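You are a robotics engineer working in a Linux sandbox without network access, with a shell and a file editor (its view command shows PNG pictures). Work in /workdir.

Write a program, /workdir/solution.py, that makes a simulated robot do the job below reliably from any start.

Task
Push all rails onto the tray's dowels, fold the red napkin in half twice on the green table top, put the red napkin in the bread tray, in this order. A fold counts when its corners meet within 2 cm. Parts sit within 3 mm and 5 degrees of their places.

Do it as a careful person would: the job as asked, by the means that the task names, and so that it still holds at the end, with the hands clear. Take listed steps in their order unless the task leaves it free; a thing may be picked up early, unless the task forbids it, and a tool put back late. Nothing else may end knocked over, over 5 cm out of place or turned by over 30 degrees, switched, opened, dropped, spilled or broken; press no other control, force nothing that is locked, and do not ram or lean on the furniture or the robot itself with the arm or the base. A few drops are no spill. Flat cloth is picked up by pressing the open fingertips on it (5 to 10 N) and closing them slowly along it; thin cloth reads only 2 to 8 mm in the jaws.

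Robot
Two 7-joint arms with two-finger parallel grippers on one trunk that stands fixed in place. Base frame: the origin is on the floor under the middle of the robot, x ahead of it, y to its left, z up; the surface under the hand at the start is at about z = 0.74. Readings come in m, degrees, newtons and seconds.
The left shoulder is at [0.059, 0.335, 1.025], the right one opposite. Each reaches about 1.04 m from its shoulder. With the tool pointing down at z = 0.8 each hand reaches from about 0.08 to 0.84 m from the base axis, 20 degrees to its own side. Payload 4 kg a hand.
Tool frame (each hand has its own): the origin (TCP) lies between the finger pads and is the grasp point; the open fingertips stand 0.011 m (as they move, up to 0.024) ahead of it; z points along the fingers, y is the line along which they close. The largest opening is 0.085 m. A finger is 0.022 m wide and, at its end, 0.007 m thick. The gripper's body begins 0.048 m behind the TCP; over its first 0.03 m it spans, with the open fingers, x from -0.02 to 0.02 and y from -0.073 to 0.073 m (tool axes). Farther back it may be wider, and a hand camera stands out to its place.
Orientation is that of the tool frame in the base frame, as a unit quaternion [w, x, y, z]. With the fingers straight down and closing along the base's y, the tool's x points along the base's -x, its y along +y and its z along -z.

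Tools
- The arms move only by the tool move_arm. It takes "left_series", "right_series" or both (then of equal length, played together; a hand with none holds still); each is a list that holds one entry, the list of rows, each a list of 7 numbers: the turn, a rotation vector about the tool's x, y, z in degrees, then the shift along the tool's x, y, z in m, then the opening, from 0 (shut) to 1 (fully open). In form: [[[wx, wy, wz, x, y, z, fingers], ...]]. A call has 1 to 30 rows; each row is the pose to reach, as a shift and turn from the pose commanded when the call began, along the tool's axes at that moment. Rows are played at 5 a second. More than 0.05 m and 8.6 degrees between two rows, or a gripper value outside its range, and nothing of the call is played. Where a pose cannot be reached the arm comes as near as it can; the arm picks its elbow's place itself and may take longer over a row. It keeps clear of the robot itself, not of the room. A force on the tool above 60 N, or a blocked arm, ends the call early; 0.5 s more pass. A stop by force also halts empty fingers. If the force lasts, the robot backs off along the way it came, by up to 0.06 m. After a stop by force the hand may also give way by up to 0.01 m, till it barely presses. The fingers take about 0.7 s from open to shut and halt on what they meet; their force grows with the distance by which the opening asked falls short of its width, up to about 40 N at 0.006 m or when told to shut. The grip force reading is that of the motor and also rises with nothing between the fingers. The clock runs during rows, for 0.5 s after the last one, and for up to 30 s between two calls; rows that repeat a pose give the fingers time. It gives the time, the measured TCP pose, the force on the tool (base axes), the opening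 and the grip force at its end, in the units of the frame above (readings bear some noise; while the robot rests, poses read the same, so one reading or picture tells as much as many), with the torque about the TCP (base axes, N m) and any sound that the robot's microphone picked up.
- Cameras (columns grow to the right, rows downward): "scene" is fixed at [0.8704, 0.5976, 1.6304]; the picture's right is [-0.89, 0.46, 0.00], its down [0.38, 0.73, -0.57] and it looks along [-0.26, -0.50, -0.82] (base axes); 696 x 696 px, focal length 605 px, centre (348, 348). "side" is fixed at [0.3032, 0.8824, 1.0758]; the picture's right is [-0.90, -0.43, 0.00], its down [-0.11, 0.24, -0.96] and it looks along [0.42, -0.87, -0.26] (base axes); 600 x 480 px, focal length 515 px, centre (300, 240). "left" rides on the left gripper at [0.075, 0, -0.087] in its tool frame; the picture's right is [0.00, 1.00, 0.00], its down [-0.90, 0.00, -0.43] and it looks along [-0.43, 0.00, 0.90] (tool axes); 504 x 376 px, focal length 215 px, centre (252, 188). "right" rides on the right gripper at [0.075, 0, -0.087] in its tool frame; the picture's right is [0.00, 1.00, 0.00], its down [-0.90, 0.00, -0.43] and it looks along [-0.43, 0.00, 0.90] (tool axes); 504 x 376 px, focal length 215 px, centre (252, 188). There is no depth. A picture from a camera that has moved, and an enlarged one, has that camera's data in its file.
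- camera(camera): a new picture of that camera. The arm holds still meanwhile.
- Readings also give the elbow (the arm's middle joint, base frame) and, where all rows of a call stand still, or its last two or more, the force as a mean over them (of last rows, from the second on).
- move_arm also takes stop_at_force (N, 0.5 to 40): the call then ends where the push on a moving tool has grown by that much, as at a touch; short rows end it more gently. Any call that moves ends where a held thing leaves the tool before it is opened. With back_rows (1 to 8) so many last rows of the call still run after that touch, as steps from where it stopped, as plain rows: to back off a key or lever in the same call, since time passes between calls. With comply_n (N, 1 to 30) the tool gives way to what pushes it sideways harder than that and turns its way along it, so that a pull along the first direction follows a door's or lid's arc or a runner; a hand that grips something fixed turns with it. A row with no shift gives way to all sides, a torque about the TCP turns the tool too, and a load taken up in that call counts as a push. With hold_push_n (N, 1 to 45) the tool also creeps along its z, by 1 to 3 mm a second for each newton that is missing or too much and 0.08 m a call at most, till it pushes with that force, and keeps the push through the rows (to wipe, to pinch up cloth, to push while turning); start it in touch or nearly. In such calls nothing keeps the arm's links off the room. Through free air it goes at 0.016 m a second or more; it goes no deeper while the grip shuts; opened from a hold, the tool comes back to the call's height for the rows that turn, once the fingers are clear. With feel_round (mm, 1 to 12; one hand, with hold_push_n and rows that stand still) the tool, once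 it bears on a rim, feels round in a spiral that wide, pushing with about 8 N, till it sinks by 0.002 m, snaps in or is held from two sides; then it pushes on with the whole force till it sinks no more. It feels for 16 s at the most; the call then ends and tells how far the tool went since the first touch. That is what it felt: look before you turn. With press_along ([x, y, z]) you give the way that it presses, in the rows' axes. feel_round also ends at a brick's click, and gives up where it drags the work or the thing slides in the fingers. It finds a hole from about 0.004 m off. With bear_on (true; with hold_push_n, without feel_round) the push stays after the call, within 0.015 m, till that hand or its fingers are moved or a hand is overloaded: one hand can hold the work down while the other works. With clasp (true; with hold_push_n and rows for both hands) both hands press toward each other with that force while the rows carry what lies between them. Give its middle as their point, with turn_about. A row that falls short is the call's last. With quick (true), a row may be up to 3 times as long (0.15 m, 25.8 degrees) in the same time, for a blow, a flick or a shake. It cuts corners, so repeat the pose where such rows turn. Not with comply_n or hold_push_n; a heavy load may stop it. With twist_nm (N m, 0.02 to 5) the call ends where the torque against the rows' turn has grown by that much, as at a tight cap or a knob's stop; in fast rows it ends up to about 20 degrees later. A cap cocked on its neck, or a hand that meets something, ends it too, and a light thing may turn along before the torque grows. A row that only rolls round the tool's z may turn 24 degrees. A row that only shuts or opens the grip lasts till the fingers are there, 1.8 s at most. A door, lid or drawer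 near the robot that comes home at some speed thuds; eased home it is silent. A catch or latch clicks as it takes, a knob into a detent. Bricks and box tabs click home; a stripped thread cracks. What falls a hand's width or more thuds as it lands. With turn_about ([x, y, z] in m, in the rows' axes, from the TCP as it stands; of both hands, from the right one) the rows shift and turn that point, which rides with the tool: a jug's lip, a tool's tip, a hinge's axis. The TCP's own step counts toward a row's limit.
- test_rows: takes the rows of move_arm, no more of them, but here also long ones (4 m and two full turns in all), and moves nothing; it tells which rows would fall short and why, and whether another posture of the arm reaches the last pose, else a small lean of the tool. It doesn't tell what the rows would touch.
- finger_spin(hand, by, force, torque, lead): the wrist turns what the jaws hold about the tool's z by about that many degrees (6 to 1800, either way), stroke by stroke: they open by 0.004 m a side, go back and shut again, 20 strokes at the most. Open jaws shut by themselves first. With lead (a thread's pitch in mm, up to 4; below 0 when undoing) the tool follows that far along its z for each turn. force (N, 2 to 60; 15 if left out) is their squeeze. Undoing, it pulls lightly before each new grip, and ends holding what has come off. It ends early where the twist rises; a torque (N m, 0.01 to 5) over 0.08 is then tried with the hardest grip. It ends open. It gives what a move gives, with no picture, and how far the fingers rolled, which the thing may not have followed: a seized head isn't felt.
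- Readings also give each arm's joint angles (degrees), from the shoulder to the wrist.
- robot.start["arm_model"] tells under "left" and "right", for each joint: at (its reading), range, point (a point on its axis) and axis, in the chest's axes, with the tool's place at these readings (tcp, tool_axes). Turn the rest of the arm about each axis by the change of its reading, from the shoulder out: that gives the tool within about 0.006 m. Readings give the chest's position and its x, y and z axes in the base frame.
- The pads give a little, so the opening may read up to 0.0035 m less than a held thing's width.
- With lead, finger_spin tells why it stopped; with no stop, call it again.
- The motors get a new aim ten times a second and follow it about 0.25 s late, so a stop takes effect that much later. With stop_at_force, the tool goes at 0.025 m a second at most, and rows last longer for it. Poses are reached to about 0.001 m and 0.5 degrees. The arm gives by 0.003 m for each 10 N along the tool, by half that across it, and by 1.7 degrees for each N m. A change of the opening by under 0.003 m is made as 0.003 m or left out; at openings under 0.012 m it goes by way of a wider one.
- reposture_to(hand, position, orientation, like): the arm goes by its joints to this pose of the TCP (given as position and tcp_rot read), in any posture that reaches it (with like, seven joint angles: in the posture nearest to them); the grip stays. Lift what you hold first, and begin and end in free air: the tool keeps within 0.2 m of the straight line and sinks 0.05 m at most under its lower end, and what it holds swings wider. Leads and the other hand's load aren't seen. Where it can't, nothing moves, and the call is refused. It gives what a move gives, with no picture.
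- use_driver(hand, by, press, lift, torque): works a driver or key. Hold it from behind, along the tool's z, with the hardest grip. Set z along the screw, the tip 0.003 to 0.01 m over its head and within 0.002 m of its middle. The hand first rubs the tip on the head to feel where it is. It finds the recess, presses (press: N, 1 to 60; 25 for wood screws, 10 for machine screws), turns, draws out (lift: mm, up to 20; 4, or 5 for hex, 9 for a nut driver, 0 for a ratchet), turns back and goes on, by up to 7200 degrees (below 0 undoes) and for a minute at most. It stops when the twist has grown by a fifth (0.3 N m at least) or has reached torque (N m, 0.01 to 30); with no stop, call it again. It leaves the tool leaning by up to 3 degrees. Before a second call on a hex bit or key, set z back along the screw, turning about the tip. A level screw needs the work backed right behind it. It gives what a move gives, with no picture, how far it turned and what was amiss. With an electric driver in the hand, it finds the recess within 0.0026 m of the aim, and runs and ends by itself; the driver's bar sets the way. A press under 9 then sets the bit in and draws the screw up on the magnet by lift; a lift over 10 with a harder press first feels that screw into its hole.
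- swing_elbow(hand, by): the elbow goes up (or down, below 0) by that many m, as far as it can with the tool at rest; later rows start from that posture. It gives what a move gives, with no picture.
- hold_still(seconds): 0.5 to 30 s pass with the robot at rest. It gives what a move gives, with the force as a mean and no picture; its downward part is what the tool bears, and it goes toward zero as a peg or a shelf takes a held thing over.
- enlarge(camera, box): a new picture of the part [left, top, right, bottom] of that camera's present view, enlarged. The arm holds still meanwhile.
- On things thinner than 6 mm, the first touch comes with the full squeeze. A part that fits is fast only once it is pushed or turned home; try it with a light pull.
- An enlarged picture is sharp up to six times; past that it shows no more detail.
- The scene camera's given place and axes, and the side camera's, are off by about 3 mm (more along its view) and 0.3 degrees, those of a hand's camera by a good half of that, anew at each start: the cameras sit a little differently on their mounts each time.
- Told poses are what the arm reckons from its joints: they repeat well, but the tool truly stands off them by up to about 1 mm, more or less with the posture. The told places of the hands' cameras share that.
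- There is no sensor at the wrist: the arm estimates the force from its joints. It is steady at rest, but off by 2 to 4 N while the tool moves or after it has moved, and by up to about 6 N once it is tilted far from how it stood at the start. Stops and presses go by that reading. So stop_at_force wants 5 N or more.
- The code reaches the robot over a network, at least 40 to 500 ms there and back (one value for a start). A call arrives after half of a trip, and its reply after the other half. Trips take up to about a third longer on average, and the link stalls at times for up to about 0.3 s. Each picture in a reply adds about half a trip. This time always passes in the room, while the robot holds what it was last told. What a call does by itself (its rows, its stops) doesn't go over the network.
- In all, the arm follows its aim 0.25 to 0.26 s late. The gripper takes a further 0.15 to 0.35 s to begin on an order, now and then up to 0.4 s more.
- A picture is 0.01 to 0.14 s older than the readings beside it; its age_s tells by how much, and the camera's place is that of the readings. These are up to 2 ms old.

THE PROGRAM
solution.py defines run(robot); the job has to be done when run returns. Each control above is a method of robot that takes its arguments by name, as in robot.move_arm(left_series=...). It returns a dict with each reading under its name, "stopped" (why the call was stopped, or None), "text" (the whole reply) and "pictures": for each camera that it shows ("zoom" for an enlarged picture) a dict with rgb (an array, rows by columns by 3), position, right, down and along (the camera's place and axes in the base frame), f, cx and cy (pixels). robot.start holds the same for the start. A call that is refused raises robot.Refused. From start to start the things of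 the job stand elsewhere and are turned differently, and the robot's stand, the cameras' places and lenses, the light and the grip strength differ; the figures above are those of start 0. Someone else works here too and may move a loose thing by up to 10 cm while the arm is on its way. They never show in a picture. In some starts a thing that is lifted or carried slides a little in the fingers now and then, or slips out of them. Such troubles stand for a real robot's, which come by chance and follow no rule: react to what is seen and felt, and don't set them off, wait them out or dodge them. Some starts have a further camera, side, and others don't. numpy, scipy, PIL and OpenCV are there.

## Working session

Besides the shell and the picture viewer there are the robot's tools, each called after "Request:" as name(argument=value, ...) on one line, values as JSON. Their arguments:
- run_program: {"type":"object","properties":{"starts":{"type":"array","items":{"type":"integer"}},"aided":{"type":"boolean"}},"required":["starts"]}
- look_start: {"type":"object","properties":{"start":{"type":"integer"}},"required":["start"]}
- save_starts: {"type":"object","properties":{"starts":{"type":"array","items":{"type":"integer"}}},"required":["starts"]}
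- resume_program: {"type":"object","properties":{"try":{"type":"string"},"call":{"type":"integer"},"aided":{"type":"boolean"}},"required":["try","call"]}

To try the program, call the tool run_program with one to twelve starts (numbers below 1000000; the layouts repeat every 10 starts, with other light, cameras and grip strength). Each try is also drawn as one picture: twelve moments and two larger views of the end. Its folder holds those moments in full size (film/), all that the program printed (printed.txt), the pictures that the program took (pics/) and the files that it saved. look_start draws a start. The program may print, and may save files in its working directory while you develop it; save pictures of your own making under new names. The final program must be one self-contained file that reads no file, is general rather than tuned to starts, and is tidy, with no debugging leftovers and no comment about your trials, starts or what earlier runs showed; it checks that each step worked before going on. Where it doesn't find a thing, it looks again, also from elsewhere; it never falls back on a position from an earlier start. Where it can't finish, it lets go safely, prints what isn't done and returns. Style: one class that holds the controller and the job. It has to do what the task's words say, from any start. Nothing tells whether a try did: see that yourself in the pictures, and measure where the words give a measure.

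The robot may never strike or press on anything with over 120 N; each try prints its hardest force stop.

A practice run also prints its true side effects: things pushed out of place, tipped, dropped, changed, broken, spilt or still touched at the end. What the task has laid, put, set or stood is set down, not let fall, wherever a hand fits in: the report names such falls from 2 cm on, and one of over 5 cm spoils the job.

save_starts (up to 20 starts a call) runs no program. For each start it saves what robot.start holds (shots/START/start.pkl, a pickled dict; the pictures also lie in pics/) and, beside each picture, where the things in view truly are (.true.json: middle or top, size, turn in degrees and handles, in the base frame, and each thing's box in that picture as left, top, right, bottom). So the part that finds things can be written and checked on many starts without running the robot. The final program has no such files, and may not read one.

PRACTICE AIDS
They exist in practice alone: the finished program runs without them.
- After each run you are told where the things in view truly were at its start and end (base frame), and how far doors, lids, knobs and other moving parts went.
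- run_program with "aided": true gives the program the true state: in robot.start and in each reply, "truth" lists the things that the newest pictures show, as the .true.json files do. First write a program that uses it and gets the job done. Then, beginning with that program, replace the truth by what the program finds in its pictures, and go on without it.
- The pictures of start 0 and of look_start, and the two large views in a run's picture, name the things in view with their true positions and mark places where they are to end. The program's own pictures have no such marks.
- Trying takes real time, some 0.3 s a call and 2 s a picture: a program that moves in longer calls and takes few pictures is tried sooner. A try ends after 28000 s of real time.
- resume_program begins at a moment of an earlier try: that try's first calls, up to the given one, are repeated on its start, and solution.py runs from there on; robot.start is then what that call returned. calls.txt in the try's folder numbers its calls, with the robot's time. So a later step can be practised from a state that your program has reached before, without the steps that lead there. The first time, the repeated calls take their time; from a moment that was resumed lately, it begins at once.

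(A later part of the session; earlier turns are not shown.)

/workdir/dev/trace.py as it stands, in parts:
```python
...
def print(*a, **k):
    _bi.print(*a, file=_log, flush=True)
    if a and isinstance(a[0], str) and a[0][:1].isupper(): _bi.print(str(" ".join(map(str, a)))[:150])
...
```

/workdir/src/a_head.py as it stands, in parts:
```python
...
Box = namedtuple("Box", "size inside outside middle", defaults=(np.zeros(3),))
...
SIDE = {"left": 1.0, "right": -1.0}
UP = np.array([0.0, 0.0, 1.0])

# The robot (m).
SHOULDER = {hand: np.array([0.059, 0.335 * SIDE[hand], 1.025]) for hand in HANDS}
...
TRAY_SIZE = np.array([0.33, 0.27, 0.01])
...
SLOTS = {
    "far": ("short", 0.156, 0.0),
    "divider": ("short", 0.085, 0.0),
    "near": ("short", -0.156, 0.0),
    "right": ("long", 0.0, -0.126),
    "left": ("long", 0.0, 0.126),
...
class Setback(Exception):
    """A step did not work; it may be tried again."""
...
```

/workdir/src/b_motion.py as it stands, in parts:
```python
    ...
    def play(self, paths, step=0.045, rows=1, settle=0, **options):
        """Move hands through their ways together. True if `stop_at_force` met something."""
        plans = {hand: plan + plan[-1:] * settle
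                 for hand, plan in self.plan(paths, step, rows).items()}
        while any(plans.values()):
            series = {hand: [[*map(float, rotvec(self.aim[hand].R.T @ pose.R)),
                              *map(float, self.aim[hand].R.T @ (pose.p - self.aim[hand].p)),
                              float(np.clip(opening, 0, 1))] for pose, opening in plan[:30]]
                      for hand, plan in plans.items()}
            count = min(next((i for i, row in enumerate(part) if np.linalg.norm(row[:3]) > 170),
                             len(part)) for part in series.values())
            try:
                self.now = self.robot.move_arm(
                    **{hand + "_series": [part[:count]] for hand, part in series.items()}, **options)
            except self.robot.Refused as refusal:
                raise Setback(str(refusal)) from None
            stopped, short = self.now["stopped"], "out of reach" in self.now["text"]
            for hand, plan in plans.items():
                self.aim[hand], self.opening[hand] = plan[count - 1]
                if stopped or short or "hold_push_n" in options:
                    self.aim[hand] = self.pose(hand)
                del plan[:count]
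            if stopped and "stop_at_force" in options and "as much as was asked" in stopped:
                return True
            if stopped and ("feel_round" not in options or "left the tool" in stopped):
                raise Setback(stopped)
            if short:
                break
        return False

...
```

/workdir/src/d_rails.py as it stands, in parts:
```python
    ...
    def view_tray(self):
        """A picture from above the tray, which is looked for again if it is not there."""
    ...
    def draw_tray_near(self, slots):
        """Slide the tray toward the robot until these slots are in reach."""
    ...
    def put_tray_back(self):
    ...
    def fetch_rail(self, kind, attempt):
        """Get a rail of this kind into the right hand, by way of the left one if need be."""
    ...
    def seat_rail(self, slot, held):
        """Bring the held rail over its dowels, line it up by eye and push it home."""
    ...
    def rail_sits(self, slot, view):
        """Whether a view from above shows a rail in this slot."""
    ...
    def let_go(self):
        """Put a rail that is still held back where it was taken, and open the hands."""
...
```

```bash
cd /workdir && cat src/d_rails.py src/z_run.py
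```

```text
    # ------------------------------------------------------------------ the tray

    def lookout(self, hand, y=None):
        """The ways to a place, by default at its own side, from where a hand looks down."""
        y = 0.36 * SIDE[hand] if y is None else y
        return [self.rise(hand, 0.13), Way(np.array([0.62, y, self.table_z + 0.25]), tool(0, 25), 1.0)]

    def survey(self, aside=0.0):
        """Pictures of the table from both hands and from the scene camera."""
        self.travel({"left": self.lookout("left", 0.36 + aside),
                     "right": self.lookout("right", -0.12 + aside)}, settle=1)
        for hand in set(HANDS) - self.calibrated:
            self.calibrate(hand)
        views = [self.look(camera) for camera in (*HANDS, "scene")]
        self.map_table(views)
        return views

    def tray_boxes(self):
        """The tray's base and the rails that sit on it."""
        boxes = [Box(TRAY_SIZE, "tray", "green")]
        for kind, x, y in (SLOTS[slot] for slot in self.seated):
            size = RAIL_SIZE[kind][[1, 0, 2]] if kind == "short" else RAIL_SIZE[kind]
            boxes.append(Box(size, "rail", "backdrop", np.array([x, y, (TRAY_SIZE[2] + size[2]) / 2])))
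        return boxes

    def find_tray(self, views):
        """Find the tray anywhere in these views."""
        wood = self.mapped(views, "tray", TRAY_TOP) > 0
        wood = largest(morph(wood & self.table, cv2.MORPH_OPEN, 6))
        evidence = np.where(self.mapped(views, "green", TRAY_TOP) > 0, -1.0, wood)
        for _, pose in self.find_rectangles(evidence, {"tray": TRAY_SIZE[:2]}, 0.45, 1):
            if self.tray is not None and pose.R[:, 0] @ self.tray.R[:, 0] < 0:
                pose = Pose(pose.p, turn(UP, 180) @ pose.R)
            pose = Pose(pose.p + (TRAY_TOP - TRAY_SIZE[2] / 2) * UP, pose.R)
            pose, support = self.fit_body(views, pose, self.tray_boxes(),
                                          [0.05, 0.05, 0, 0, 0, 10], 0.02)
            if min(support[:2].max(), support[2:].max()) > 0.15 or self.seated:
                self.tray = pose
                return
        raise Setback("the tray is not in view")

    def track_tray(self, views, radius=0.012):
        """Refine the tray's pose from close views; True if two of its edges confirm it."""
        pose, support = self.fit_body(views, self.tray, self.tray_boxes(),
                                      [0.01, 0.01, 0, 0, 0, 3], radius)
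        confirmed = min(support[:2].max(), support[2:].max()) > 0.1 and support.sum() > 0.45
        if confirmed:
            self.tray = pose
        return confirmed

    def view_tray(self):
        """A picture from above the tray, which is looked for again if it is not there."""
        for attempt in range(3):
            above = np.r_[self.tray.p[:2] - [0.03, 0], self.table_z + 0.22]
            self.travel({"right": [self.rise("right", 0.12), Way(above, tool(0, 25))]})
            view = self.look("right")
            if self.track_tray([view], 0.02):
                return view
            self.find_tray([view, self.look("scene")][:2 if attempt else 1])
        raise Setback("the tray cannot be made out")

    def measure_tray(self):
        """Find the tray; its known size gives the table's height, its dowels its far end."""
        for aside in (0.0, -0.2, 0.2, 0.0):
            try:
                self.find_tray(self.survey(aside))
                view = self.view_tray()
                break
            except Setback as setback:
                print("Looking again:", setback)
        else:
            raise Setback("the tray was not found")
        self.map_table([view])
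        pose, support = self.fit_body([view], self.tray, self.tray_boxes(),
                                      [0.02, 0.02, 0.02, 0, 0, 3], 0.015)
        if support[:2].min() > 0.3:
            self.tray, self.table_z = pose, pose.p[2] - TRAY_TOP + TRAY_SIZE[2] / 2
        grey = cv2.GaussianBlur(view["light"], (0, 0), 0.7)
        relief = np.sqrt(cv2.blur((grey - cv2.medianBlur(grey, 5)) ** 2, (9, 9)))
        _, x, _ = SLOTS["divider"]
        dowels = np.array([[[end * x, side * RAIL_HOLE["short"], 0.02] for side in (-1, 1)]
                           for end in (1, -1)])
        ahead, behind = sample(relief, project(view, self.tray.p + dowels @ self.tray.R.T)).sum(1)
        if behind > 2 * ahead:
            self.tray = Pose(self.tray.p, turn(UP, 180) @ self.tray.R)

    def slot_pose(self, slot, tray=None):
        """Where a slot's rail sits; its x is the heading from which the hand brings it."""
        tray = self.tray if tray is None else tray
        kind, x, y = SLOTS[slot]
        pose = compose(tray, Pose(np.array([x, y, TRAY_SIZE[2] / 2 + 0.015]),
                                  turn(UP, 90 if kind == "short" else 0)))
        if pose.R[:, 0] @ level(-90 if kind == "short" else 0) < 0:
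            pose = Pose(pose.p, turn(UP, 180) @ pose.R)
        return pose

    def slot_in_reach(self, slot, tray=None):
        grasp = self.rail_grasp(SLOTS[slot][0], self.slot_pose(slot, tray))
        return self.spare_reach("right", grasp.p + 0.04 * UP, grasp.R)

    def handle(self):
        """The dowel (tray frame) by which the tray is slid: a near one, away from the napkin."""
        end = -np.sign(self.tray.R[0, 0])
        return np.array([end * SLOTS["far"][1], end * RAIL_HOLE["short"], 0.0])

    def slide_tray(self, by):
        """Lift the tray's near end by a dowel, clear of the table's edge, and slide it."""
        hand, R = "right", tool(heading_of(self.tray.R[:, 0] * np.sign(self.tray.R[0, 0])))
        height = self.table_z + TRAY_TOP + TIP + 0.003

        def dowel():
            return np.r_[(self.tray.p + self.tray.R @ self.handle())[:2], height]

        self.travel({hand: [self.rise(hand, 0.11), Way(dowel() + 0.05 * UP, R, 0.36)]})
        self.track_tray([self.look(hand)], 0.006)
        if self.move(hand, dowel(), step=0.015, stop_at_force=10):
            self.shift(hand, 0.05 * UP)
            raise Setback("the fingers met something beside the dowel")
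        self.move(hand, opening=0.0)
        held = 0.004 < self.gap(hand) < 0.011
        if held:
            there = self.aim[hand].p
            self.play({hand: [Way(there + 0.006 * UP), Way(there + by + 0.006 * UP),
                              Way(there + by)]}, step=0.016, rows=2)
            self.tray = Pose(self.tray.p + by, self.tray.R)
        self.move(hand, opening=0.36)
        self.shift(hand, 0.06 * UP)
        if not held:
            raise Setback("the dowel was missed")

    def draw_tray_near(self, slots):
        """Slide the tray toward the robot until these slots are in reach."""
        for _ in range(4):
            if min(self.slot_in_reach(slot) for slot in slots) > 0:
                return
            self.view_tray()
            if self.tray_home is None:
                self.tray_home = self.tray
            way = unit(self.tray.R @ (self.handle() * [1.85, 1, 0]))
            for distance in np.arange(0.01, 0.3, 0.004):
                tray = Pose(self.tray.p + distance * way, self.tray.R)
                if (min(self.slot_in_reach(slot, tray) for slot in slots) > 0.013
                        or self.inside_table(tray.p) < 0.07):
                    break
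            self.slide_tray(distance * way)
            self.view_tray()
        raise Setback("the tray's far dowels stay out of reach")

    def put_tray_back(self):
        for _ in range(4):
            if self.tray_home is None:
                return
            self.view_tray()
            if np.linalg.norm(self.tray.p[:2] - self.tray_home.p[:2]) < 0.02:
                self.tray_home = None
                return
            self.slide_tray((self.tray_home.p - self.tray.p
                             + (self.tray_home.R - self.tray.R) @ self.handle()) * [1, 1, 0])
        raise Setback("the tray does not go back to its place")

    # ------------------------------------------------------------------ the rails

    def find_rails(self, views, near=None):
        """The loose rails; with `near`, in a view from above that place, also those that lie flat."""
        green, rail, tray, napkin = (self.mapped(views, name, 0.027) > 0
                                     for name in ("green", "rail", "tray", "napkin"))
        rail &= morph(self.table, cv2.MORPH_DILATE, 3 if near is None else 40)
        sizes = {(kind, True): size[:2] for kind, size in RAIL_SIZE.items()}
        if near is not None:
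            rail &= np.linalg.norm(self.grid[..., :2] - near[:2], axis=-1) < 0.25
            sizes.update({(kind, False): size[::2] for kind, size in RAIL_SIZE.items()})
        evidence = np.select([green, rail, tray | napkin], [-1.0, 1.0, -0.5], 0.0)
        rails = []
        for (kind, standing), pose in self.find_rectangles(evidence, sizes, 0.8, 12):
            offsets = [compose(inverse(self.slot_pose(slot)), pose) for slot in self.seated]
            seated = any(abs(off.p[1]) < 0.035 and abs(off.p[0]) < 0.08 and abs(off.R[1, 0]) < 0.15
                         for off in offsets)
            if self.inside_table(pose.p) > 0.03 and not seated:
                rails.append(Rail(kind, Pose(pose.p + (0.015 if standing else 0.008) * UP, pose.R),
                                  standing))
        return rails

    @staticmethod
    def rail_grasp(kind, pose, ahead=None):
        """The hand's pose on a rail: leaning along it, with the hole ahead in the camera's view."""
        if ahead is None:
            ahead = 0.012 if kind == "long" else 0.0
        return Pose(pose.p + pose.R @ [ahead, 0, 0.016], pose.R @ tool(0, RAIL_LEAN))

    def facing(self, hand, rail):
        """The hand's spare reach at a rail, and the rail's pose, turned end for end if that helps."""
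        options = []
        for half_turns in (0, 1):
            pose = Pose(rail.pose.p, turn(UP, 180 * half_turns) @ rail.pose.R)
            grasp = self.rail_grasp(rail.kind, pose)
            if abs(heading_of(pose.R[:, 0])) < 110:
                options.append((self.spare_reach(hand, grasp.p + 0.07 * UP, grasp.R), pose))
        return max(options, key=lambda option: option[0])

    def grip_rail(self, hand, grasp, pose, step):
        """Go down to a grasp, or till the fingertips touch, and grip the rail that is at `pose`."""
        touched = self.move(hand, grasp.p, step=step, settle=1, stop_at_force=8)
        self.move(hand, self.pose(hand).p + 0.002 * UP if touched else None, opening=0.0)
        if not 0.012 < self.gap(hand) < 0.036:
            raise Setback("the jaws did not close on the rail")
        there = self.pose(hand)
        along = unit(np.cross(UP, there.R[:, 1]))
        middle = there.p + along * (along @ (pose.p - there.p))
        pose = Pose(np.r_[middle[:2], pose.p[2]], turn(UP, heading_of(along)))
        self.carried = hand, compose(inverse(there), pose), pose
        return self.carried[1]

    def pick_rail(self, hand, rail):
        """Grip a rail. Gives its pose in the tool's frame, or None if it does not stand there."""
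        pose, other = self.facing(hand, rail)[1], HANDS[hand == "left"]
        grasp = self.rail_grasp(rail.kind, pose)
        self.travel({hand: [self.rise(hand, 0.11), Way(grasp.p + 0.075 * UP, grasp.R, 0.5)],
                     other: self.lookout(other)}, settle=1)
        for _ in range(3):
            view = self.look(hand)
            found, support = self.fit_body([view], pose, [Box(RAIL_SIZE[rail.kind], "rail", "coloured")],
                                           [0.02, 0.01, 0, 0, 0, 4], 0.012)
            hole = self.find_hole(view, found, RAIL_HOLE[rail.kind], 0.008)
            if support[:2].max() < 0.3 or support[:2].min() < 0.1 or hole is None:
                return None
            moved, pose = np.linalg.norm(found.p - pose.p), found
            grasp = self.rail_grasp(rail.kind, pose)
            if moved < 0.006:
                break
            self.travel({hand: [Way(grasp.p + 0.075 * UP, grasp.R)]}, settle=1)
        self.move(hand, grasp.p + 0.032 * UP, grasp.R, 0.34, step=0.02)
        held = self.grip_rail(hand, grasp, pose, 0.005)
        if self.gap(hand) > 0.019:
            raise Setback("the jaws closed on more than the rail")
        return held

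    def rescue_rail(self, hand, rail, place):
        """Take up a rail that lies flat or on top of something, and stand it at a free place."""
        other, pose = HANDS[hand == "left"], self.facing(hand, rail)[1]
        for _ in range(3):
            R = pose.R @ tool(0, RAIL_LEAN)
            self.travel({hand: [Way(pose.p + 0.17 * UP - 0.025 * pose.R[:, 0], R, 1.0)]}, settle=1)
            view = self.look(hand)
            rails = self.find_rails([view], pose.p)
            if not rails:
                raise Setback("the rail is not where it was seen")
            found = min(rails, key=lambda found: np.linalg.norm(found.pose.p - pose.p))
            moved, pose = np.linalg.norm(found.pose.p - pose.p), self.facing(hand, found)[1]
            if found.kind != rail.kind or np.linalg.norm(pose.p - rail.pose.p) > 0.035:
                raise Setback("the rail has been moved")
            if moved < 0.012:
                break
        along, across = np.meshgrid(np.linspace(-0.015, 0.015, 7),
                                    np.r_[-0.03:-0.018:0.002, 0.02:0.032:0.002])
        beside = np.stack([along, across, np.zeros_like(along)], -1)

        def merit(ahead):
            grasp = self.rail_grasp(rail.kind, pose, ahead)
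            room = sample(view["coloured"], project(view, pose.p + (beside + [ahead, 0, 0]) @ pose.R.T))
            spare = self.spare_reach(hand, grasp.p + 0.06 * UP, grasp.R)
            return room.mean() + 50 * min(spare, 0) - abs(ahead - 0.07)

        ahead = max(np.r_[-0.095:-0.03:0.015, 0.035:0.1:0.015], key=merit)
        grasp = self.rail_grasp(rail.kind, Pose(np.r_[pose.p[:2], self.table_z + 0.004], pose.R), ahead)
        self.travel({hand: [Way(grasp.p + 0.1 * UP, grasp.R, 0.55)]})
        self.grip_rail(hand, grasp, pose, 0.005)
        flat, there = self.gap(hand) > 0.023, self.pose(hand)
        pose = self.carried[2]
        pose.p[2] = max(there.p[2] - 0.027, self.table_z) + (0.008 if flat else 0.015)
        held = compose(inverse(there), pose)
        self.carried = hand, held, pose
        if flat:
            hand, held = other, self.hand_over(hand, held, rail.kind, ahead, place)
        self.lay_rail(hand, held, place, 0.03)

    def hand_over(self, giver, held, kind, ahead, place):
        """Pass a rail that was gripped lying flat to the other hand, which holds it upright."""
        taker = HANDS[giver == "left"]
        middle = np.array([0.66, np.clip(place.p[1], -0.05, 0.12), self.table_z + 0.13])
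        given, taken = (Pose(middle, turn([1, 0, 0], -45 * SIDE[hand])) for hand in (giver, taker))
        offer = compose(given, inverse(held))
        grasp = self.rail_grasp(kind, taken, ahead - np.sign(ahead) * 0.125)
        self.travel({giver: [self.rise(giver, 0.13), Way(*offer)],
                     taker: [self.rise(taker, 0.13), Way(grasp.p + 0.08 * taken.R[:, 2], grasp.R, 0.6)]},
                    step=0.035)
        self.travel({taker: [Way(grasp.p)]}, step=0.02)
        self.move(taker, opening=0.0)
        if not 0.012 < self.gap(taker) < 0.02:
            self.move(taker, opening=0.6)
            self.shift(taker, 0.08 * taken.R[:, 2])
            self.travel({taker: self.lookout(taker)})
            raise Setback("the other hand did not get hold of the rail")
        self.move(giver, opening=0.65)
        self.carried = taker, compose(inverse(self.pose(taker)), taken), place
        self.shift(giver, 0.07 * given.R[:, 2], step=0.025)
        self.travel({giver: self.lookout(giver)[1:]})
        return self.carried[1]

    def free_place(self, kind, views):
        """A free place for a rail that both hands reach."""
        things = sum(self.mapped(views, name, 0.0) for name in ("rail", "tray", "napkin")) > 0
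        things = morph(things & (self.mapped(views, "green", 0.0) == 0), cv2.MORPH_OPEN, 1)
        room = cv2.distanceTransform((self.table & ~things).astype(np.uint8), cv2.DIST_L2, 5) * CELL
        middles = self.grid[::5, ::5][room[::5, ::5] > 0.02] + (self.table_z + 0.015) * UP
        middles = middles[middles[:, 1] > -0.15]
        best, half = (-0.012, None), RAIL_SIZE[kind][0] / 2
        for heading in np.arange(-40.0, 41.0, 5.0) if len(middles) else ():
            R = turn(UP, heading)
            grasp = self.rail_grasp(kind, Pose(middles, R))
            line = middles[:, None] + np.linspace(-half, half, 25)[:, None] * R[:, 0]
            spare = np.min([self.spare_reach(hand, grasp.p + 0.07 * UP, grasp.R) for hand in HANDS], 0)
            score = np.minimum(np.minimum(spare / 2, sample(room, cells(line)).min(1) - 0.025), 0.02)
            score -= 0.01 * np.abs(middles[:, 1] - 0.05) + 1e-5 * abs(heading)
            if score.max() > best[0]:
                best = score.max(), Pose(middles[np.argmax(score)], R)
        if best[1] is None:
            raise Setback("there is no free place for a rail")
        return best[1]

    def lay_rail(self, hand, held, pose, doubt=0.012):
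        """Carry the held rail to a pose on the table, set it down by touch and let go."""
        goal = compose(pose, inverse(held))
        self.travel({hand: [self.rise(hand, 0.075 + doubt), Way(goal.p + (0.042 + doubt) * UP, goal.R),
                            Way(goal.p + doubt * UP)]}, step=0.035)
        self.move(hand, goal.p - doubt * UP, step=0.004, stop_at_force=8)
        self.move(hand, opening=(self.gap(hand) + 0.011) / JAW)
        self.carried = None
        self.shift(hand, 0.05 * UP, step=0.025)

    def fetch_rail(self, kind, attempt):
        """Get a rail of this kind into the right hand, by way of the left one if need be."""
        views = self.survey((0.0, 0.0, 0.12, -0.12, -0.26)[attempt % 5])
        rails = self.find_rails(views)
        wanted = sorted((rail for rail in rails if rail.kind == kind),
                        key=lambda rail: -self.facing("right", rail)[0])
        if not wanted:
            raise Setback("no %s rail is in view" % kind)
        rail = wanted[attempt // 2 % len(wanted)]
        others = [other for other in rails if other is not rail
                  and np.linalg.norm(other.pose.p - rail.pose.p) < 0.1]
        if attempt % 4 == 3 and others:
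            rail = min(others, key=lambda other: np.linalg.norm(other.pose.p - rail.pose.p))
        hand = "right" if self.facing("right", rail)[0] > 0 else max(
            HANDS, key=lambda hand: self.facing(hand, rail)[0])
        place = None if hand == "right" else self.free_place(rail.kind, views)
        held = self.pick_rail(hand, rail)
        if held is not None and hand == "right" and rail.kind == kind:
            return held
        place = place or self.free_place(rail.kind, views)
        if held is None:
            self.rescue_rail(hand, rail, place)
        else:
            self.lay_rail(hand, held, place)
        held = self.pick_rail("right", Rail(kind, place, True)) if rail.kind == kind else None
        if held is None:
            raise Setback("no %s rail stands at the free place" % kind)
        return held

    def rail_in_hand(self, kind, held, gripped=None):
        """Measure the held rail's pose in the tool's frame, by its outline and its hole.

        `gripped` is the hole's place in the picture when the rail still stood on the table.
        """
        view = self.look("right", [126, 0, 378, 188])
        there, mark = self.pose("right"), np.array([RAIL_HOLE[kind], 0, 0.015])
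        boxes, pose = [Box(RAIL_SIZE[kind], "rail", "coloured")], compose(there, held)
        pose, _ = self.fit_body([view], pose, boxes, [0.02, 0.003, 0, 0, 0, 1], 0.005)
        hole = self.find_hole(view, pose, mark[0], 0.025)
        if hole is None:
            raise Setback("the rail has slid far in the fingers")
        if gripped is not None and np.linalg.norm(hole - gripped) < 2.5:
            return held, hole, view
        slid = gripped is not None
        pose, support = self.fit_body([view], compose(there, held) if slid else pose, boxes,
                                      [0.02, 0.003, 0.01 * slid, 0, 5 * slid, 1], 0.005,
                                      [(view, mark, hole)])
        if support[:2].max() < 0.12:
            raise Setback("the held rail cannot be made out")
        return compose(inverse(there), pose), hole, view

    def push_rail(self, goal):
        """From just over the dowels, push the held rail down to the hand's goal. True if home."""
        hand = "right"

        def above():
            return self.pose(hand).p[2] - goal.p[2]

        self.shift(hand, -0.011 * UP, step=0.004, settle=1)
        if above() < DOWEL - 0.004:
            self.shift(hand, -(above() + 0.012) * UP, step=0.005, stop_at_force=10)
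        for reach in (3, 6):
            if above() > 0.006:
                self.move(hand, self.pose(hand).p, rows=3, hold_push_n=12, feel_round=reach,
                          press_along=[*map(float, -self.aim[hand].R[2])])
        return above() < 0.006

    def seat_rail(self, slot, held):
        """Bring the held rail over its dowels, line it up by eye and push it home."""
        hand, kind = "right", SLOTS[slot][0]
        held, hole, _ = self.rail_in_hand(kind, held)
        for attempt in range(4):
            seat = self.slot_pose(slot)
            inward = unit((self.tray.p - seat.p) * [1, 1, 0]) * (-1 if slot == "divider" else 1)
            goal = compose(seat, inverse(held))
            beside = goal.p + 0.03 * inward + 0.042 * UP
            if self.spare_reach(hand, beside, goal.R) < -0.015:
                raise Setback("the dowels are out of reach")
            ways = [Way(beside, goal.R)]
            if np.linalg.norm(beside - self.aim[hand].p) > 0.06:
                ways = [self.rise(hand, 0.115), Way(np.r_[beside[:2], self.table_z + 0.115], goal.R),
                        *ways]
            self.travel({hand: ways}, step=0.04, settle=1)
            held, hole, close = self.rail_in_hand(kind, held, hole)
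            if not self.track_tray([self.look(hand), close]):
                self.view_tray()
                continue
            goal = compose(self.slot_pose(slot), inverse(held))
            self.move(hand, goal.p + 0.04 * UP, goal.R, step=0.02)
            self.trim(hand, Pose(goal.p + (DOWEL + (0.0045 if kind == "short" else 0.009)) * UP, goal.R))
            if kind == "long":
                self.shift(hand, -0.0045 * UP)
            home = self.push_rail(goal)
            if home or self.pose(hand).p[2] < goal.p[2] + DOWEL - 0.006:
                self.move(hand, self.pose(hand).p, opening=0.34)
                self.carried = None
                self.shift(hand, 0.075 * UP, step=0.025, settle=1)
                self.aim[hand] = self.pose(hand)
                return
            self.shift(hand, 0.02 * UP, step=0.01)
        raise Setback("the rail does not go onto its dowels")

    def rail_sits(self, slot, view):
        """Whether a view from above shows a rail in this slot."""
        seat = self.slot_pose(slot)
        pose, support = self.fit_body([view], seat, [Box(RAIL_SIZE[SLOTS[slot][0]], "rail", "coloured")],
                                      [0.005, 0.005, 0, 0, 0, 3], 0.005)
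        off = compose(inverse(seat), pose)
        return (support[:2].max() > 0.3 and np.linalg.norm(off.p) < 0.003
                and np.linalg.norm(rotvec(off.R)) < 1.5)

    def build_tray(self):
        """Push the five rails on; for those out of reach the tray is drawn nearer meanwhile."""
        self.measure_tray()
        shorts = sorted((slot for slot in SLOTS if SLOTS[slot][0] == "short"),
                        key=lambda slot: -self.slot_pose(slot).p[0])
        for slot in (*shorts, "right", "left"):
            for attempt in range(12):
                try:
                    self.let_go()
                    if attempt and self.rail_sits(slot, self.view_tray()):
                        break
                    if slot not in shorts[:2]:
                        self.put_tray_back()
                    self.draw_tray_near([slot])
                    self.seat_rail(slot, self.fetch_rail(SLOTS[slot][0], attempt))
                    if self.rail_sits(slot, self.view_tray()):
                        break
                    raise Setback("it does not sit right")
                except Setback as setback:
                    print("The %s rail, once more: %s" % (slot, setback))
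            else:
                raise Setback("the %s rail is not on its dowels" % slot)
            self.seated.append(slot)
        self.put_tray_back()

    def let_go(self):
        """Put a rail that is still held back where it was taken, and open the hands."""
        if self.carried is not None and self.gap(self.carried[0]) > 0.008:
            self.aim = {hand: self.pose(hand) for hand in HANDS}
            self.lay_rail(*self.carried, 0.02)
        self.carried = None
        for hand in HANDS:
            if self.opening[hand] < 0.1:
                self.move(hand, opening=0.4)

    def run(self):
        self.build_tray()


def run(robot):
    Job(robot).run()
```

```bash
cd /workdir && cat dev/trace.py tools/build.sh tools/show.py tools/viz.py tools/pics.py; ls runs | tail -20; ls shots | head -40; ls dev
```

```text
# ======================= development tracing (not part of the final file)
import time as _time, functools as _ft, traceback as _tb
np.set_printoptions(precision=4, suppress=True, linewidth=220)
import sys as _sys, builtins as _bi
_log = open("log.txt", "w")
def print(*a, **k):
    _bi.print(*a, file=_log, flush=True)
    if a and isinstance(a[0], str) and a[0][:1].isupper(): _bi.print(str(" ".join(map(str, a)))[:150])
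class _Spy:
    def __init__(s, r):
        s._r = r; s.start = r.start; s.Refused = r.Refused; s.n = 0; s.t = r.start.get("time", 0); s.truth = r.start.get("truth"); s.last = r.start
    def __getattr__(s, name):
        f = getattr(s._r, name)
        def g(**k):
            s.n += 1
            out = f(**k)
            s.t = out.get("time", s.t)
            if out.get("truth") is not None: s.truth = out["truth"]
            if name == "move_arm":
                s.last = out
                extra = [l for l in out["text"].split("\n") if l and not l.startswith(("stop", "time", "left_", "right_", "chest", "left joints", "right joints"))]
                if out["stopped"] or extra: print("      [%d] %s %s" % (s.n, (out["stopped"] or "")[:110], str(extra)[:260] if extra else ""))
            return out
        return g
def _fmt(x):
    if isinstance(x, Pose):
        e = Rotation.from_matrix(x.R).as_euler("ZYX", degrees=True)
        return "P(%s|%s)" % (np.round(x.p, 4), np.round(e, 1))
    if isinstance(x, dict): return "view" if "rgb" in x else "{%s}" % ", ".join("%s: %s" % (k, _fmt(v)) for k, v in x.items())
    if isinstance(x, (list, tuple)): return "(" + ", ".join(_fmt(i) for i in x[:8]) + ")"
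    if isinstance(x, np.ndarray): return str(np.round(x, 4)) if x.size < 13 else "arr%s" % (x.shape,)
    if isinstance(x, float): return "%.4f" % x
    return str(x)
_depth = [0]
def _wrap(name):
    f = getattr(Job, name)
    @_ft.wraps(f)
    def g(self, *a, **k):
        pad = "  " * _depth[0]
        if name in _ENTER: print("%s> %s %s  [call %d t=%.0f]" % (pad, name, _fmt(a)[:200], self.robot.n, self.robot.t))
        _depth[0] += 1; t0 = _time.process_time()
        try:
            r = f(self, *a, **k)
        except Setback as e:
            print("%s! %s: %s [call %d]" % (pad, name, e, self.robot.n)); raise
        finally:
            _depth[0] -= 1
        if r is not None or name not in _ENTER: print("%s< %s = %s [call %d cpu %.1f]" % (pad, name, _fmt(r)[:600], self.robot.n, _time.process_time() - t0))
        if name in _AFTER: _AFTER[name](self, pad, r, *a)
        return r
    setattr(Job, name, g)
def _true(self, name):
    return [t for t in (self.robot.truth or []) if name in t["name"] and "centre" in t]
def _tray(self, pad, r, *a):
    t = _true(self, "bread tray")
    if t and self.tray is not None: print(pad, "  tray", _fmt(self.tray), "err mm", np.round((self.tray.p - t[0]["centre"])[:2] * 1000, 1), "true yaw", t[0]["yaw"], "tilt", t[0]["tilt"], "table_z %.4f" % self.table_z)
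def _rails(self, pad, r, *a):
    print(pad, "  true:", [(t["name"][0], t["centre"], t["yaw"], t["tilt"]) for t in _true(self, "rail")])
def _push(self, pad, r, goal):
    print(pad, '  off goal mm', np.round((self.pose('right').p - goal.p) * 1000, 1), self.now['right_ft_force'])
_ENTER = set("measure_tray slide_tray draw_tray_near put_tray_back pick_rail lay_rail fetch_rail seat_rail rescue_rail hand_over push_rail".split())
_AFTER = dict(find_tray=_tray, track_tray=_tray, measure_tray=_tray, find_rails=_rails, rail_sits=_rails, push_rail=_push, rescue_rail=_rails)
for _n in sorted(_ENTER | set(_AFTER) | set("calibrate fit_body find_hole rail_in_hand free_place".split())):
    if hasattr(Job, _n): _wrap(_n)
def run(robot):
    job = Job(_Spy(robot))
    try:
        _main(job)
    except Exception:
        print("Crash", _tb.format_exc()[-140:]); _tb.print_exc(file=_log)
    print("END call", job.robot.n, "t", job.robot.t)
def _main(job):
    job.run()
#!/bin/bash
cd /workdir; cat src/[a-z]_*.py $1 > ${2:-solution.py}; python3 -m py_compile ${2:-solution.py}
import sys; sys.path[:0]=['/workdir/tools','/tmp']
import viz, pickle, numpy as np, glob, os
from sol import *
class _R: pass
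def job(start=0):
    r=_R(); r.start=pickle.load(open(f'/workdir/shots/{start}/start.pkl','rb')); return Job(r)
def masks(v):
    return np.dstack([v['napkin']*255+v['rail']*110+v['tray']*230,v['green']*140+v['tray']*200,v['rail']*255]).astype(np.uint8)
def views(j,run,names):
    d=glob.glob(f'/workdir/runs/{run}*')[0]+'/pics/'
    out=[]
    for n in names:
        f=glob.glob(d+n+'*.png')[0]; cam=os.path.basename(f)[4:-4]
        out.append(j.classify('right' if cam=='zoom' else cam,viz.load(f)))
    return out
import numpy as np, json, cv2, glob, pickle
from PIL import Image
def load(png):
    d=json.load(open(png[:-4]+'.json'))
    for k in ('position','right','down','along'): d[k]=np.array(d[k])
    d['rgb']=np.array(Image.open(png).convert('RGB')); return d
def proj(c,P):
    P=np.asarray(P,float)-c['position']; z=P@c['along']
    return np.stack([c['cx']+c['f']*(P@c['right'])/z,c['cy']+c['f']*(P@c['down'])/z],-1)
def back(c,uv,z):
    uv=np.asarray(uv,float); d=c['along']+((uv[...,0:1]-c['cx'])*c['right']+(uv[...,1:2]-c['cy'])*c['down'])/c['f']
    return c['position']+d*((z-c['position'][2])/d[...,2:3])
def top(c,z,x0,x1,y0,y1,res):
    X,Y=np.meshgrid(np.arange(x0,x1,res),np.arange(y0,y1,res),indexing='ij')
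    uv=proj(c,np.stack([X,Y,np.full_like(X,z)],-1)).astype(np.float32)-0.5
    return cv2.remap(c['rgb'],uv[...,0],uv[...,1],cv2.INTER_CUBIC)
def gain(im,g=None):
    g=g or 235/max(1,np.percentile(im,99.5)); return np.clip(im*g,0,255).astype(np.uint8)
def sheet(ims,out,cols=4,w=None,labels=None):
    ims=[np.array(Image.open(i).convert('RGB')) if isinstance(i,str) else i for i in ims]
    ims=[np.dstack([i]*3) if i.ndim==2 else i for i in ims]
    if w: ims=[cv2.resize(i,(w,int(i.shape[0]*w/i.shape[1])),interpolation=cv2.INTER_AREA) for i in ims]
    H=max(i.shape[0] for i in ims); W=max(i.shape[1] for i in ims); rows=-(-len(ims)//cols)
    S=np.zeros((H*rows,W*min(cols,len(ims)),3),np.uint8)
    for j,i in enumerate(ims):
        i=np.ascontiguousarray(i).copy()
        if labels: cv2.putText(i,str(labels[j]),(3,14),0,0.45,(255,255,0),1)
        S[j//cols*H:j//cols*H+i.shape[0],j%cols*W:j%cols*W+i.shape[1]]=i
    Image.fromarray(S).save(out)
import sys; sys.path.insert(0,'/workdir/tools')
from viz import *
import os
run=sys.argv[1]; pat=sys.argv[2] if len(sys.argv)>2 else ''; cols=int(sys.argv[3]) if len(sys.argv)>3 else 4; w=int(sys.argv[4]) if len(sys.argv)>4 else 400
import re
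d=glob.glob(f'/workdir/runs/{run}*')[0]
fs=[f for f in sorted(glob.glob(d+'/pics/*.png')+glob.glob(d+'/*.png')+glob.glob(d+'/*.jpg')) if re.search(pat,os.path.basename(f)) and not os.path.basename(f).startswith(('000_','film'))]
print([os.path.basename(f) for f in fs])
sheet([gain(np.array(Image.open(f).convert('RGB'))) for f in fs],'/tmp/m.png',cols,w,[os.path.basename(f)[:-4] for f in fs])
008_start1
009_start0
010_start0
010_start1
010_start2
010_start3
010_start4
010_start5
010_start6
010_start7
011_start1
011_start4
011_start6
012_start1
013_start6
014_start1
015_start6
016_start1
016_start4
016_start6
0
1
10
11
12
13
14
15
16
17
18
19
2
3
4
5
6
7
8
9
p1.py
p2.py
p3.py
trace.py
```

```bash
cd /workdir && ls runs/016_start4 && grep -vE 'fit_body|find_hole|track_tray|tray P|true:' runs/016_start4/log.txt | cut -c1-200 | head -120
```

```text
calls.txt
film
film.png
log.txt
pics
printed.txt
solution.py
> measure_tray ()  [call 0 t=0]
  < calibrate = None [call 3 cpu 0.0]
  < calibrate = None [call 4 cpu 0.0]
  < find_tray = None [call 7 cpu 0.3]
> draw_tray_near ((far))  [call 9 t=11]
  > slide_tray ([-0.1171 -0.0343 -0.    ])  [call 11 t=12]
> fetch_rail (short, 0)  [call 20 t=26]
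  < find_rails = ((long, P([0.777  0.3254 0.7555]|[2. 0. 0.]), True), (short, P([0.8107 0.0276 0.7555]|[6. 0. 0.]), True), (short, P([ 0.706  -0.0486  0.7555]|[-2.  0.  0.]), True), (short, P([0.6932 
  > pick_rail (right, (short, P([ 0.706  -0.0486  0.7555]|[-2.  0.  0.]), True))  [call 24 t=30]
  < pick_rail = P([-0.0088 -0.      0.014 ]|[   0.   -29.9 -179.9]) [call 29 cpu 0.0]
< fetch_rail = P([-0.0088 -0.      0.014 ]|[   0.   -29.9 -179.9]) [call 29 cpu 1.5]
> seat_rail (far, P([-0.0088 -0.      0.014 ]|[   0.   -29.9 -179.9]))  [call 29 t=38]
  < rail_in_hand = (P([-0.0088 -0.0001  0.014 ]|[   0.1  -29.9 -179.9]), [249.2248 195.1193], view) [call 30 cpu 0.1]
      [31] stopped in row 5 (right hand): the held thing left the tool; the commanded pose is now the measured one 
! seat_rail: stopped in row 5 (right hand): the held thing left the tool; the commanded pose is now the measured one [call 31]
The far rail, once more: stopped in row 5 (right hand): the held thing left the tool; the commanded pose is now the measured one
< rail_sits = False [call 34 cpu 0.0]
> draw_tray_near ((far))  [call 34 t=45]
> fetch_rail (short, 1)  [call 34 t=45]
  < find_rails = ((short, P([0.8107 0.0286 0.7555]|[6. 0. 0.]), True), (long, P([0.7771 0.3244 0.7555]|[2. 0. 0.]), True), (short, P([ 0.7059 -0.0496  0.7555]|[-2.  0.  0.]), True), (short, P([0.6936 
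  > pick_rail (right, (short, P([ 0.7059 -0.0496  0.7555]|[-2.  0.  0.]), True))  [call 38 t=49]
  < pick_rail = P([-0.0082 -0.      0.014 ]|[   0.   -29.8 -179.9]) [call 43 cpu 0.0]
< fetch_rail = P([-0.0082 -0.      0.014 ]|[   0.   -29.8 -179.9]) [call 43 cpu 1.8]
> seat_rail (far, P([-0.0082 -0.      0.014 ]|[   0.   -29.8 -179.9]))  [call 43 t=58]
  < rail_in_hand = (P([-0.0077 -0.0001  0.0143]|[   0.2  -29.8 -180. ]), [249.4745 190.6592], view) [call 44 cpu 0.1]
      [45] stopped in row 6 (right hand): the held thing left the tool; the commanded pose is now the measured one 
! seat_rail: stopped in row 6 (right hand): the held thing left the tool; the commanded pose is now the measured one [call 45]
The far rail, once more: stopped in row 6 (right hand): the held thing left the tool; the commanded pose is now the measured one
< rail_sits = False [call 48 cpu 0.0]
> draw_tray_near ((far))  [call 48 t=65]
> fetch_rail (short, 2)  [call 48 t=65]
  < find_rails = ((long, P([0.71   0.192  0.7555]|[0. 0. 0.]), True), (long, P([0.7771 0.3244 0.7555]|[2. 0. 0.]), True), (short, P([ 0.716  -0.046   0.7555]|[2. 0. 0.]), True), (short, P([0.8109 0.02
  > pick_rail (right, (short, P([0.6936 0.1264 0.7555]|[12.  0.  0.]), True))  [call 52 t=69]
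  < pick_rail = P([-0.0084  0.0001  0.0143]|[  0.  -29.9 179.8]) [call 57 cpu 0.0]
< fetch_rail = P([-0.0084  0.0001  0.0143]|[  0.  -29.9 179.8]) [call 57 cpu 1.7]
> seat_rail (far, P([-0.0084  0.0001  0.0143]|[  0.  -29.9 179.8]))  [call 57 t=78]
  < rail_in_hand = (P([-0.0074 -0.0001  0.0149]|[  0.  -29.9 179.8]), [248.5461 189.9509], view) [call 58 cpu 0.1]
      [59] stopped in row 4 (right hand): the held thing left the tool; the commanded pose is now the measured one 
! seat_rail: stopped in row 4 (right hand): the held thing left the tool; the commanded pose is now the measured one [call 59]
The far rail, once more: stopped in row 4 (right hand): the held thing left the tool; the commanded pose is now the measured one
< rail_sits = False [call 62 cpu 0.0]
> draw_tray_near ((far))  [call 62 t=85]
> fetch_rail (short, 3)  [call 62 t=85]
  < find_rails = ((short, P([0.8116 0.0298 0.7555]|[6. 0. 0.]), True), (long, P([0.709  0.193  0.7555]|[0. 0. 0.]), True), (long, P([0.776  0.3274 0.7555]|[2. 0. 0.]), True), (short, P([0.6938 0.1308 
  < free_place = P([0.73   0.07   0.7555]|[10.  0.  0.]) [call 66 cpu 0.2]
  > pick_rail (left, (long, P([0.709  0.193  0.7555]|[0. 0. 0.]), True))  [call 66 t=88]
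  > rescue_rail (left, (long, P([0.709  0.193  0.7555]|[0. 0. 0.]), True), P([0.73   0.07   0.7555]|[10.  0.  0.]))  [call 68 t=92]
    < find_rails = ((short, P([0.6956 0.129  0.7555]|[12.  0.  0.]), True), (long, P([0.789  0.2292 0.7555]|[-2.  0.  0.]), True), (short, P([0.8144 0.0296 0.7485]|[8. 0. 0.]), False), (short, P([0.79
  ! rescue_rail: the rail has been moved [call 70]
! fetch_rail: the rail has been moved [call 70]
The far rail, once more: the rail has been moved
< rail_sits = False [call 72 cpu 0.0]
> draw_tray_near ((far))  [call 72 t=96]
> fetch_rail (short, 4)  [call 72 t=96]
  < find_rails = ((short, P([0.8107 0.0304 0.7555]|[6. 0. 0.]), True), (short, P([0.6953 0.1294 0.7555]|[14.  0.  0.]), True), (long, P([0.7857 0.2318 0.7555]|[-2.  0.  0.]), True), (long, P([0.777  0
  > pick_rail (right, (short, P([0.6953 0.1294 0.7555]|[14.  0.  0.]), True))  [call 76 t=99]
  < pick_rail = P([-0.008   0.      0.0139]|[  0.  -29.9 179.9]) [call 81 cpu 0.1]
< fetch_rail = P([-0.008   0.      0.0139]|[  0.  -29.9 179.9]) [call 81 cpu 1.5]
> seat_rail (far, P([-0.008   0.      0.0139]|[  0.  -29.9 179.9]))  [call 81 t=110]
  < rail_in_hand = (P([-0.0072 -0.0001  0.0144]|[  0.2 -29.9 179.8]), [248.7747 188.8125], view) [call 82 cpu 0.1]
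  < rail_in_hand = (P([-0.0072 -0.0001  0.0144]|[  0.2 -29.9 179.8]), [250.1194 189.1677], view) [call 84 cpu 0.0]
  > push_rail (P([ 0.7535 -0.5654  0.7835]|[ -93.4  -29.9 -179.9]))  [call 89 t=120]
      [91] stopped in row 6 (right hand): the force on the tool changed by as much as was asked; the commanded pose now l 
  < push_rail = True [call 91 cpu 0.0]
     off goal mm [ 0.5 -0.2  0.3] [-2.6, -0.6, 0.7]
! find_tray: the tray is not in view [call 96]
The far rail, once more: the tray is not in view
! find_tray: the tray is not in view [call 99]
The far rail, once more: the tray is not in view
! find_tray: the tray is not in view [call 102]
The far rail, once more: the tray is not in view
! find_tray: the tray is not in view [call 105]
The far rail, once more: the tray is not in view
! find_tray: the tray is not in view [call 108]
The far rail, once more: the tray is not in view
! find_tray: the tray is not in view [call 111]
The far rail, once more: the tray is not in view
! find_tray: the tray is not in view [call 114]
The far rail, once more: the tray is not in view
! find_tray: the tray is not in view [call 117]
The far rail, once more: the tray is not in view
Crash  line 956, in build_tray
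    raise Setback("the %s rail is not on its dowels" % slot)
<run_path>.Setback: the far rail is not on its dowels

Traceback (most recent call last):
  File "solution.py", line 1045, in run
    _main(job)
    ~~~~~^^^^^
  File "solution.py", line 1050, in _main
    job.run()
    ~~~~~~~^^
  File "solution.py", line 971, in run
    self.build_tray()
    ~~~~~~~~~~~~~~~^^
  File "solution.py", line 956, in build_tray
    raise Setback("the %s rail is not on its dowels" % slot)
<run_path>.Setback: the far rail is not on its dowels
END call 117 t 143.1
```

```bash
cd /workdir && python3 - <<'EOF'
import re
p='src/d_rails.py'; s=open(p).read()
s=s.replace('''        """The tray's base and the rails that sit on it."""
        boxes = [Box(TRAY_SIZE, "tray", "green")]
        for kind, x, y in (SLOTS[slot] for slot in self.seated):''','''        """The tray's base and the rails that may sit on it."""
        boxes = [Box(TRAY_SIZE, "tray", "green")]
        for kind, x, y in (SLOTS[slot] for slot in (self.seated if self.carried else SLOTS)):''')
s=s.replace('''        for slot in (*shorts, "right", "left"):
            for attempt in range(12):
                try:
                    self.let_go()
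                    if attempt and self.rail_sits(slot, self.view_tray()):
                        break
                    if slot not in shorts[:2]:
                        self.put_tray_back()
                    self.draw_tray_near([slot])
                    self.seat_rail(slot, self.fetch_rail(SLOTS[slot][0], attempt))
                    if self.rail_sits(slot, self.view_tray()):
                        break
                    raise Setback("it does not sit right")
                except Setback as setback:
                    print("The %s rail, once more: %s" % (slot, setback))
            else:''','''        for slot in (*shorts, "right", "left"):
            failures = 0
            for attempt in range(24):
                try:
                    self.let_go()
                    if attempt and self.rail_sits(slot, self.view_tray()):
                        break
                    if slot not in shorts[:2]:
                        self.put_tray_back()
                    self.draw_tray_near([slot])
                    self.seat_rail(slot, self.fetch_rail(SLOTS[slot][0], failures))
                    if self.rail_sits(slot, self.view_tray()):
                        break
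                    raise Setback("it does not sit right")
                except Setback as setback:
                    print("The %s rail, once more: %s" % (slot, setback))
                    failures += SLIPPED not in str(setback)
            else:''')
open(p,'w').write(s)
p='src/a_head.py'; s=open(p).read()
s=s.replace('''UP = np.array([0.0, 0.0, 1.0])
''','''UP = np.array([0.0, 0.0, 1.0])
SLIPPED = "left the tool"
''',1)
open(p,'w').write(s)
p='src/b_motion.py'; s=open(p).read()
s=s.replace('"left the tool" in stopped','SLIPPED in stopped')
open(p,'w').write(s)
EOF
tools/build.sh dev/trace.py
```

```text
(no output)
```

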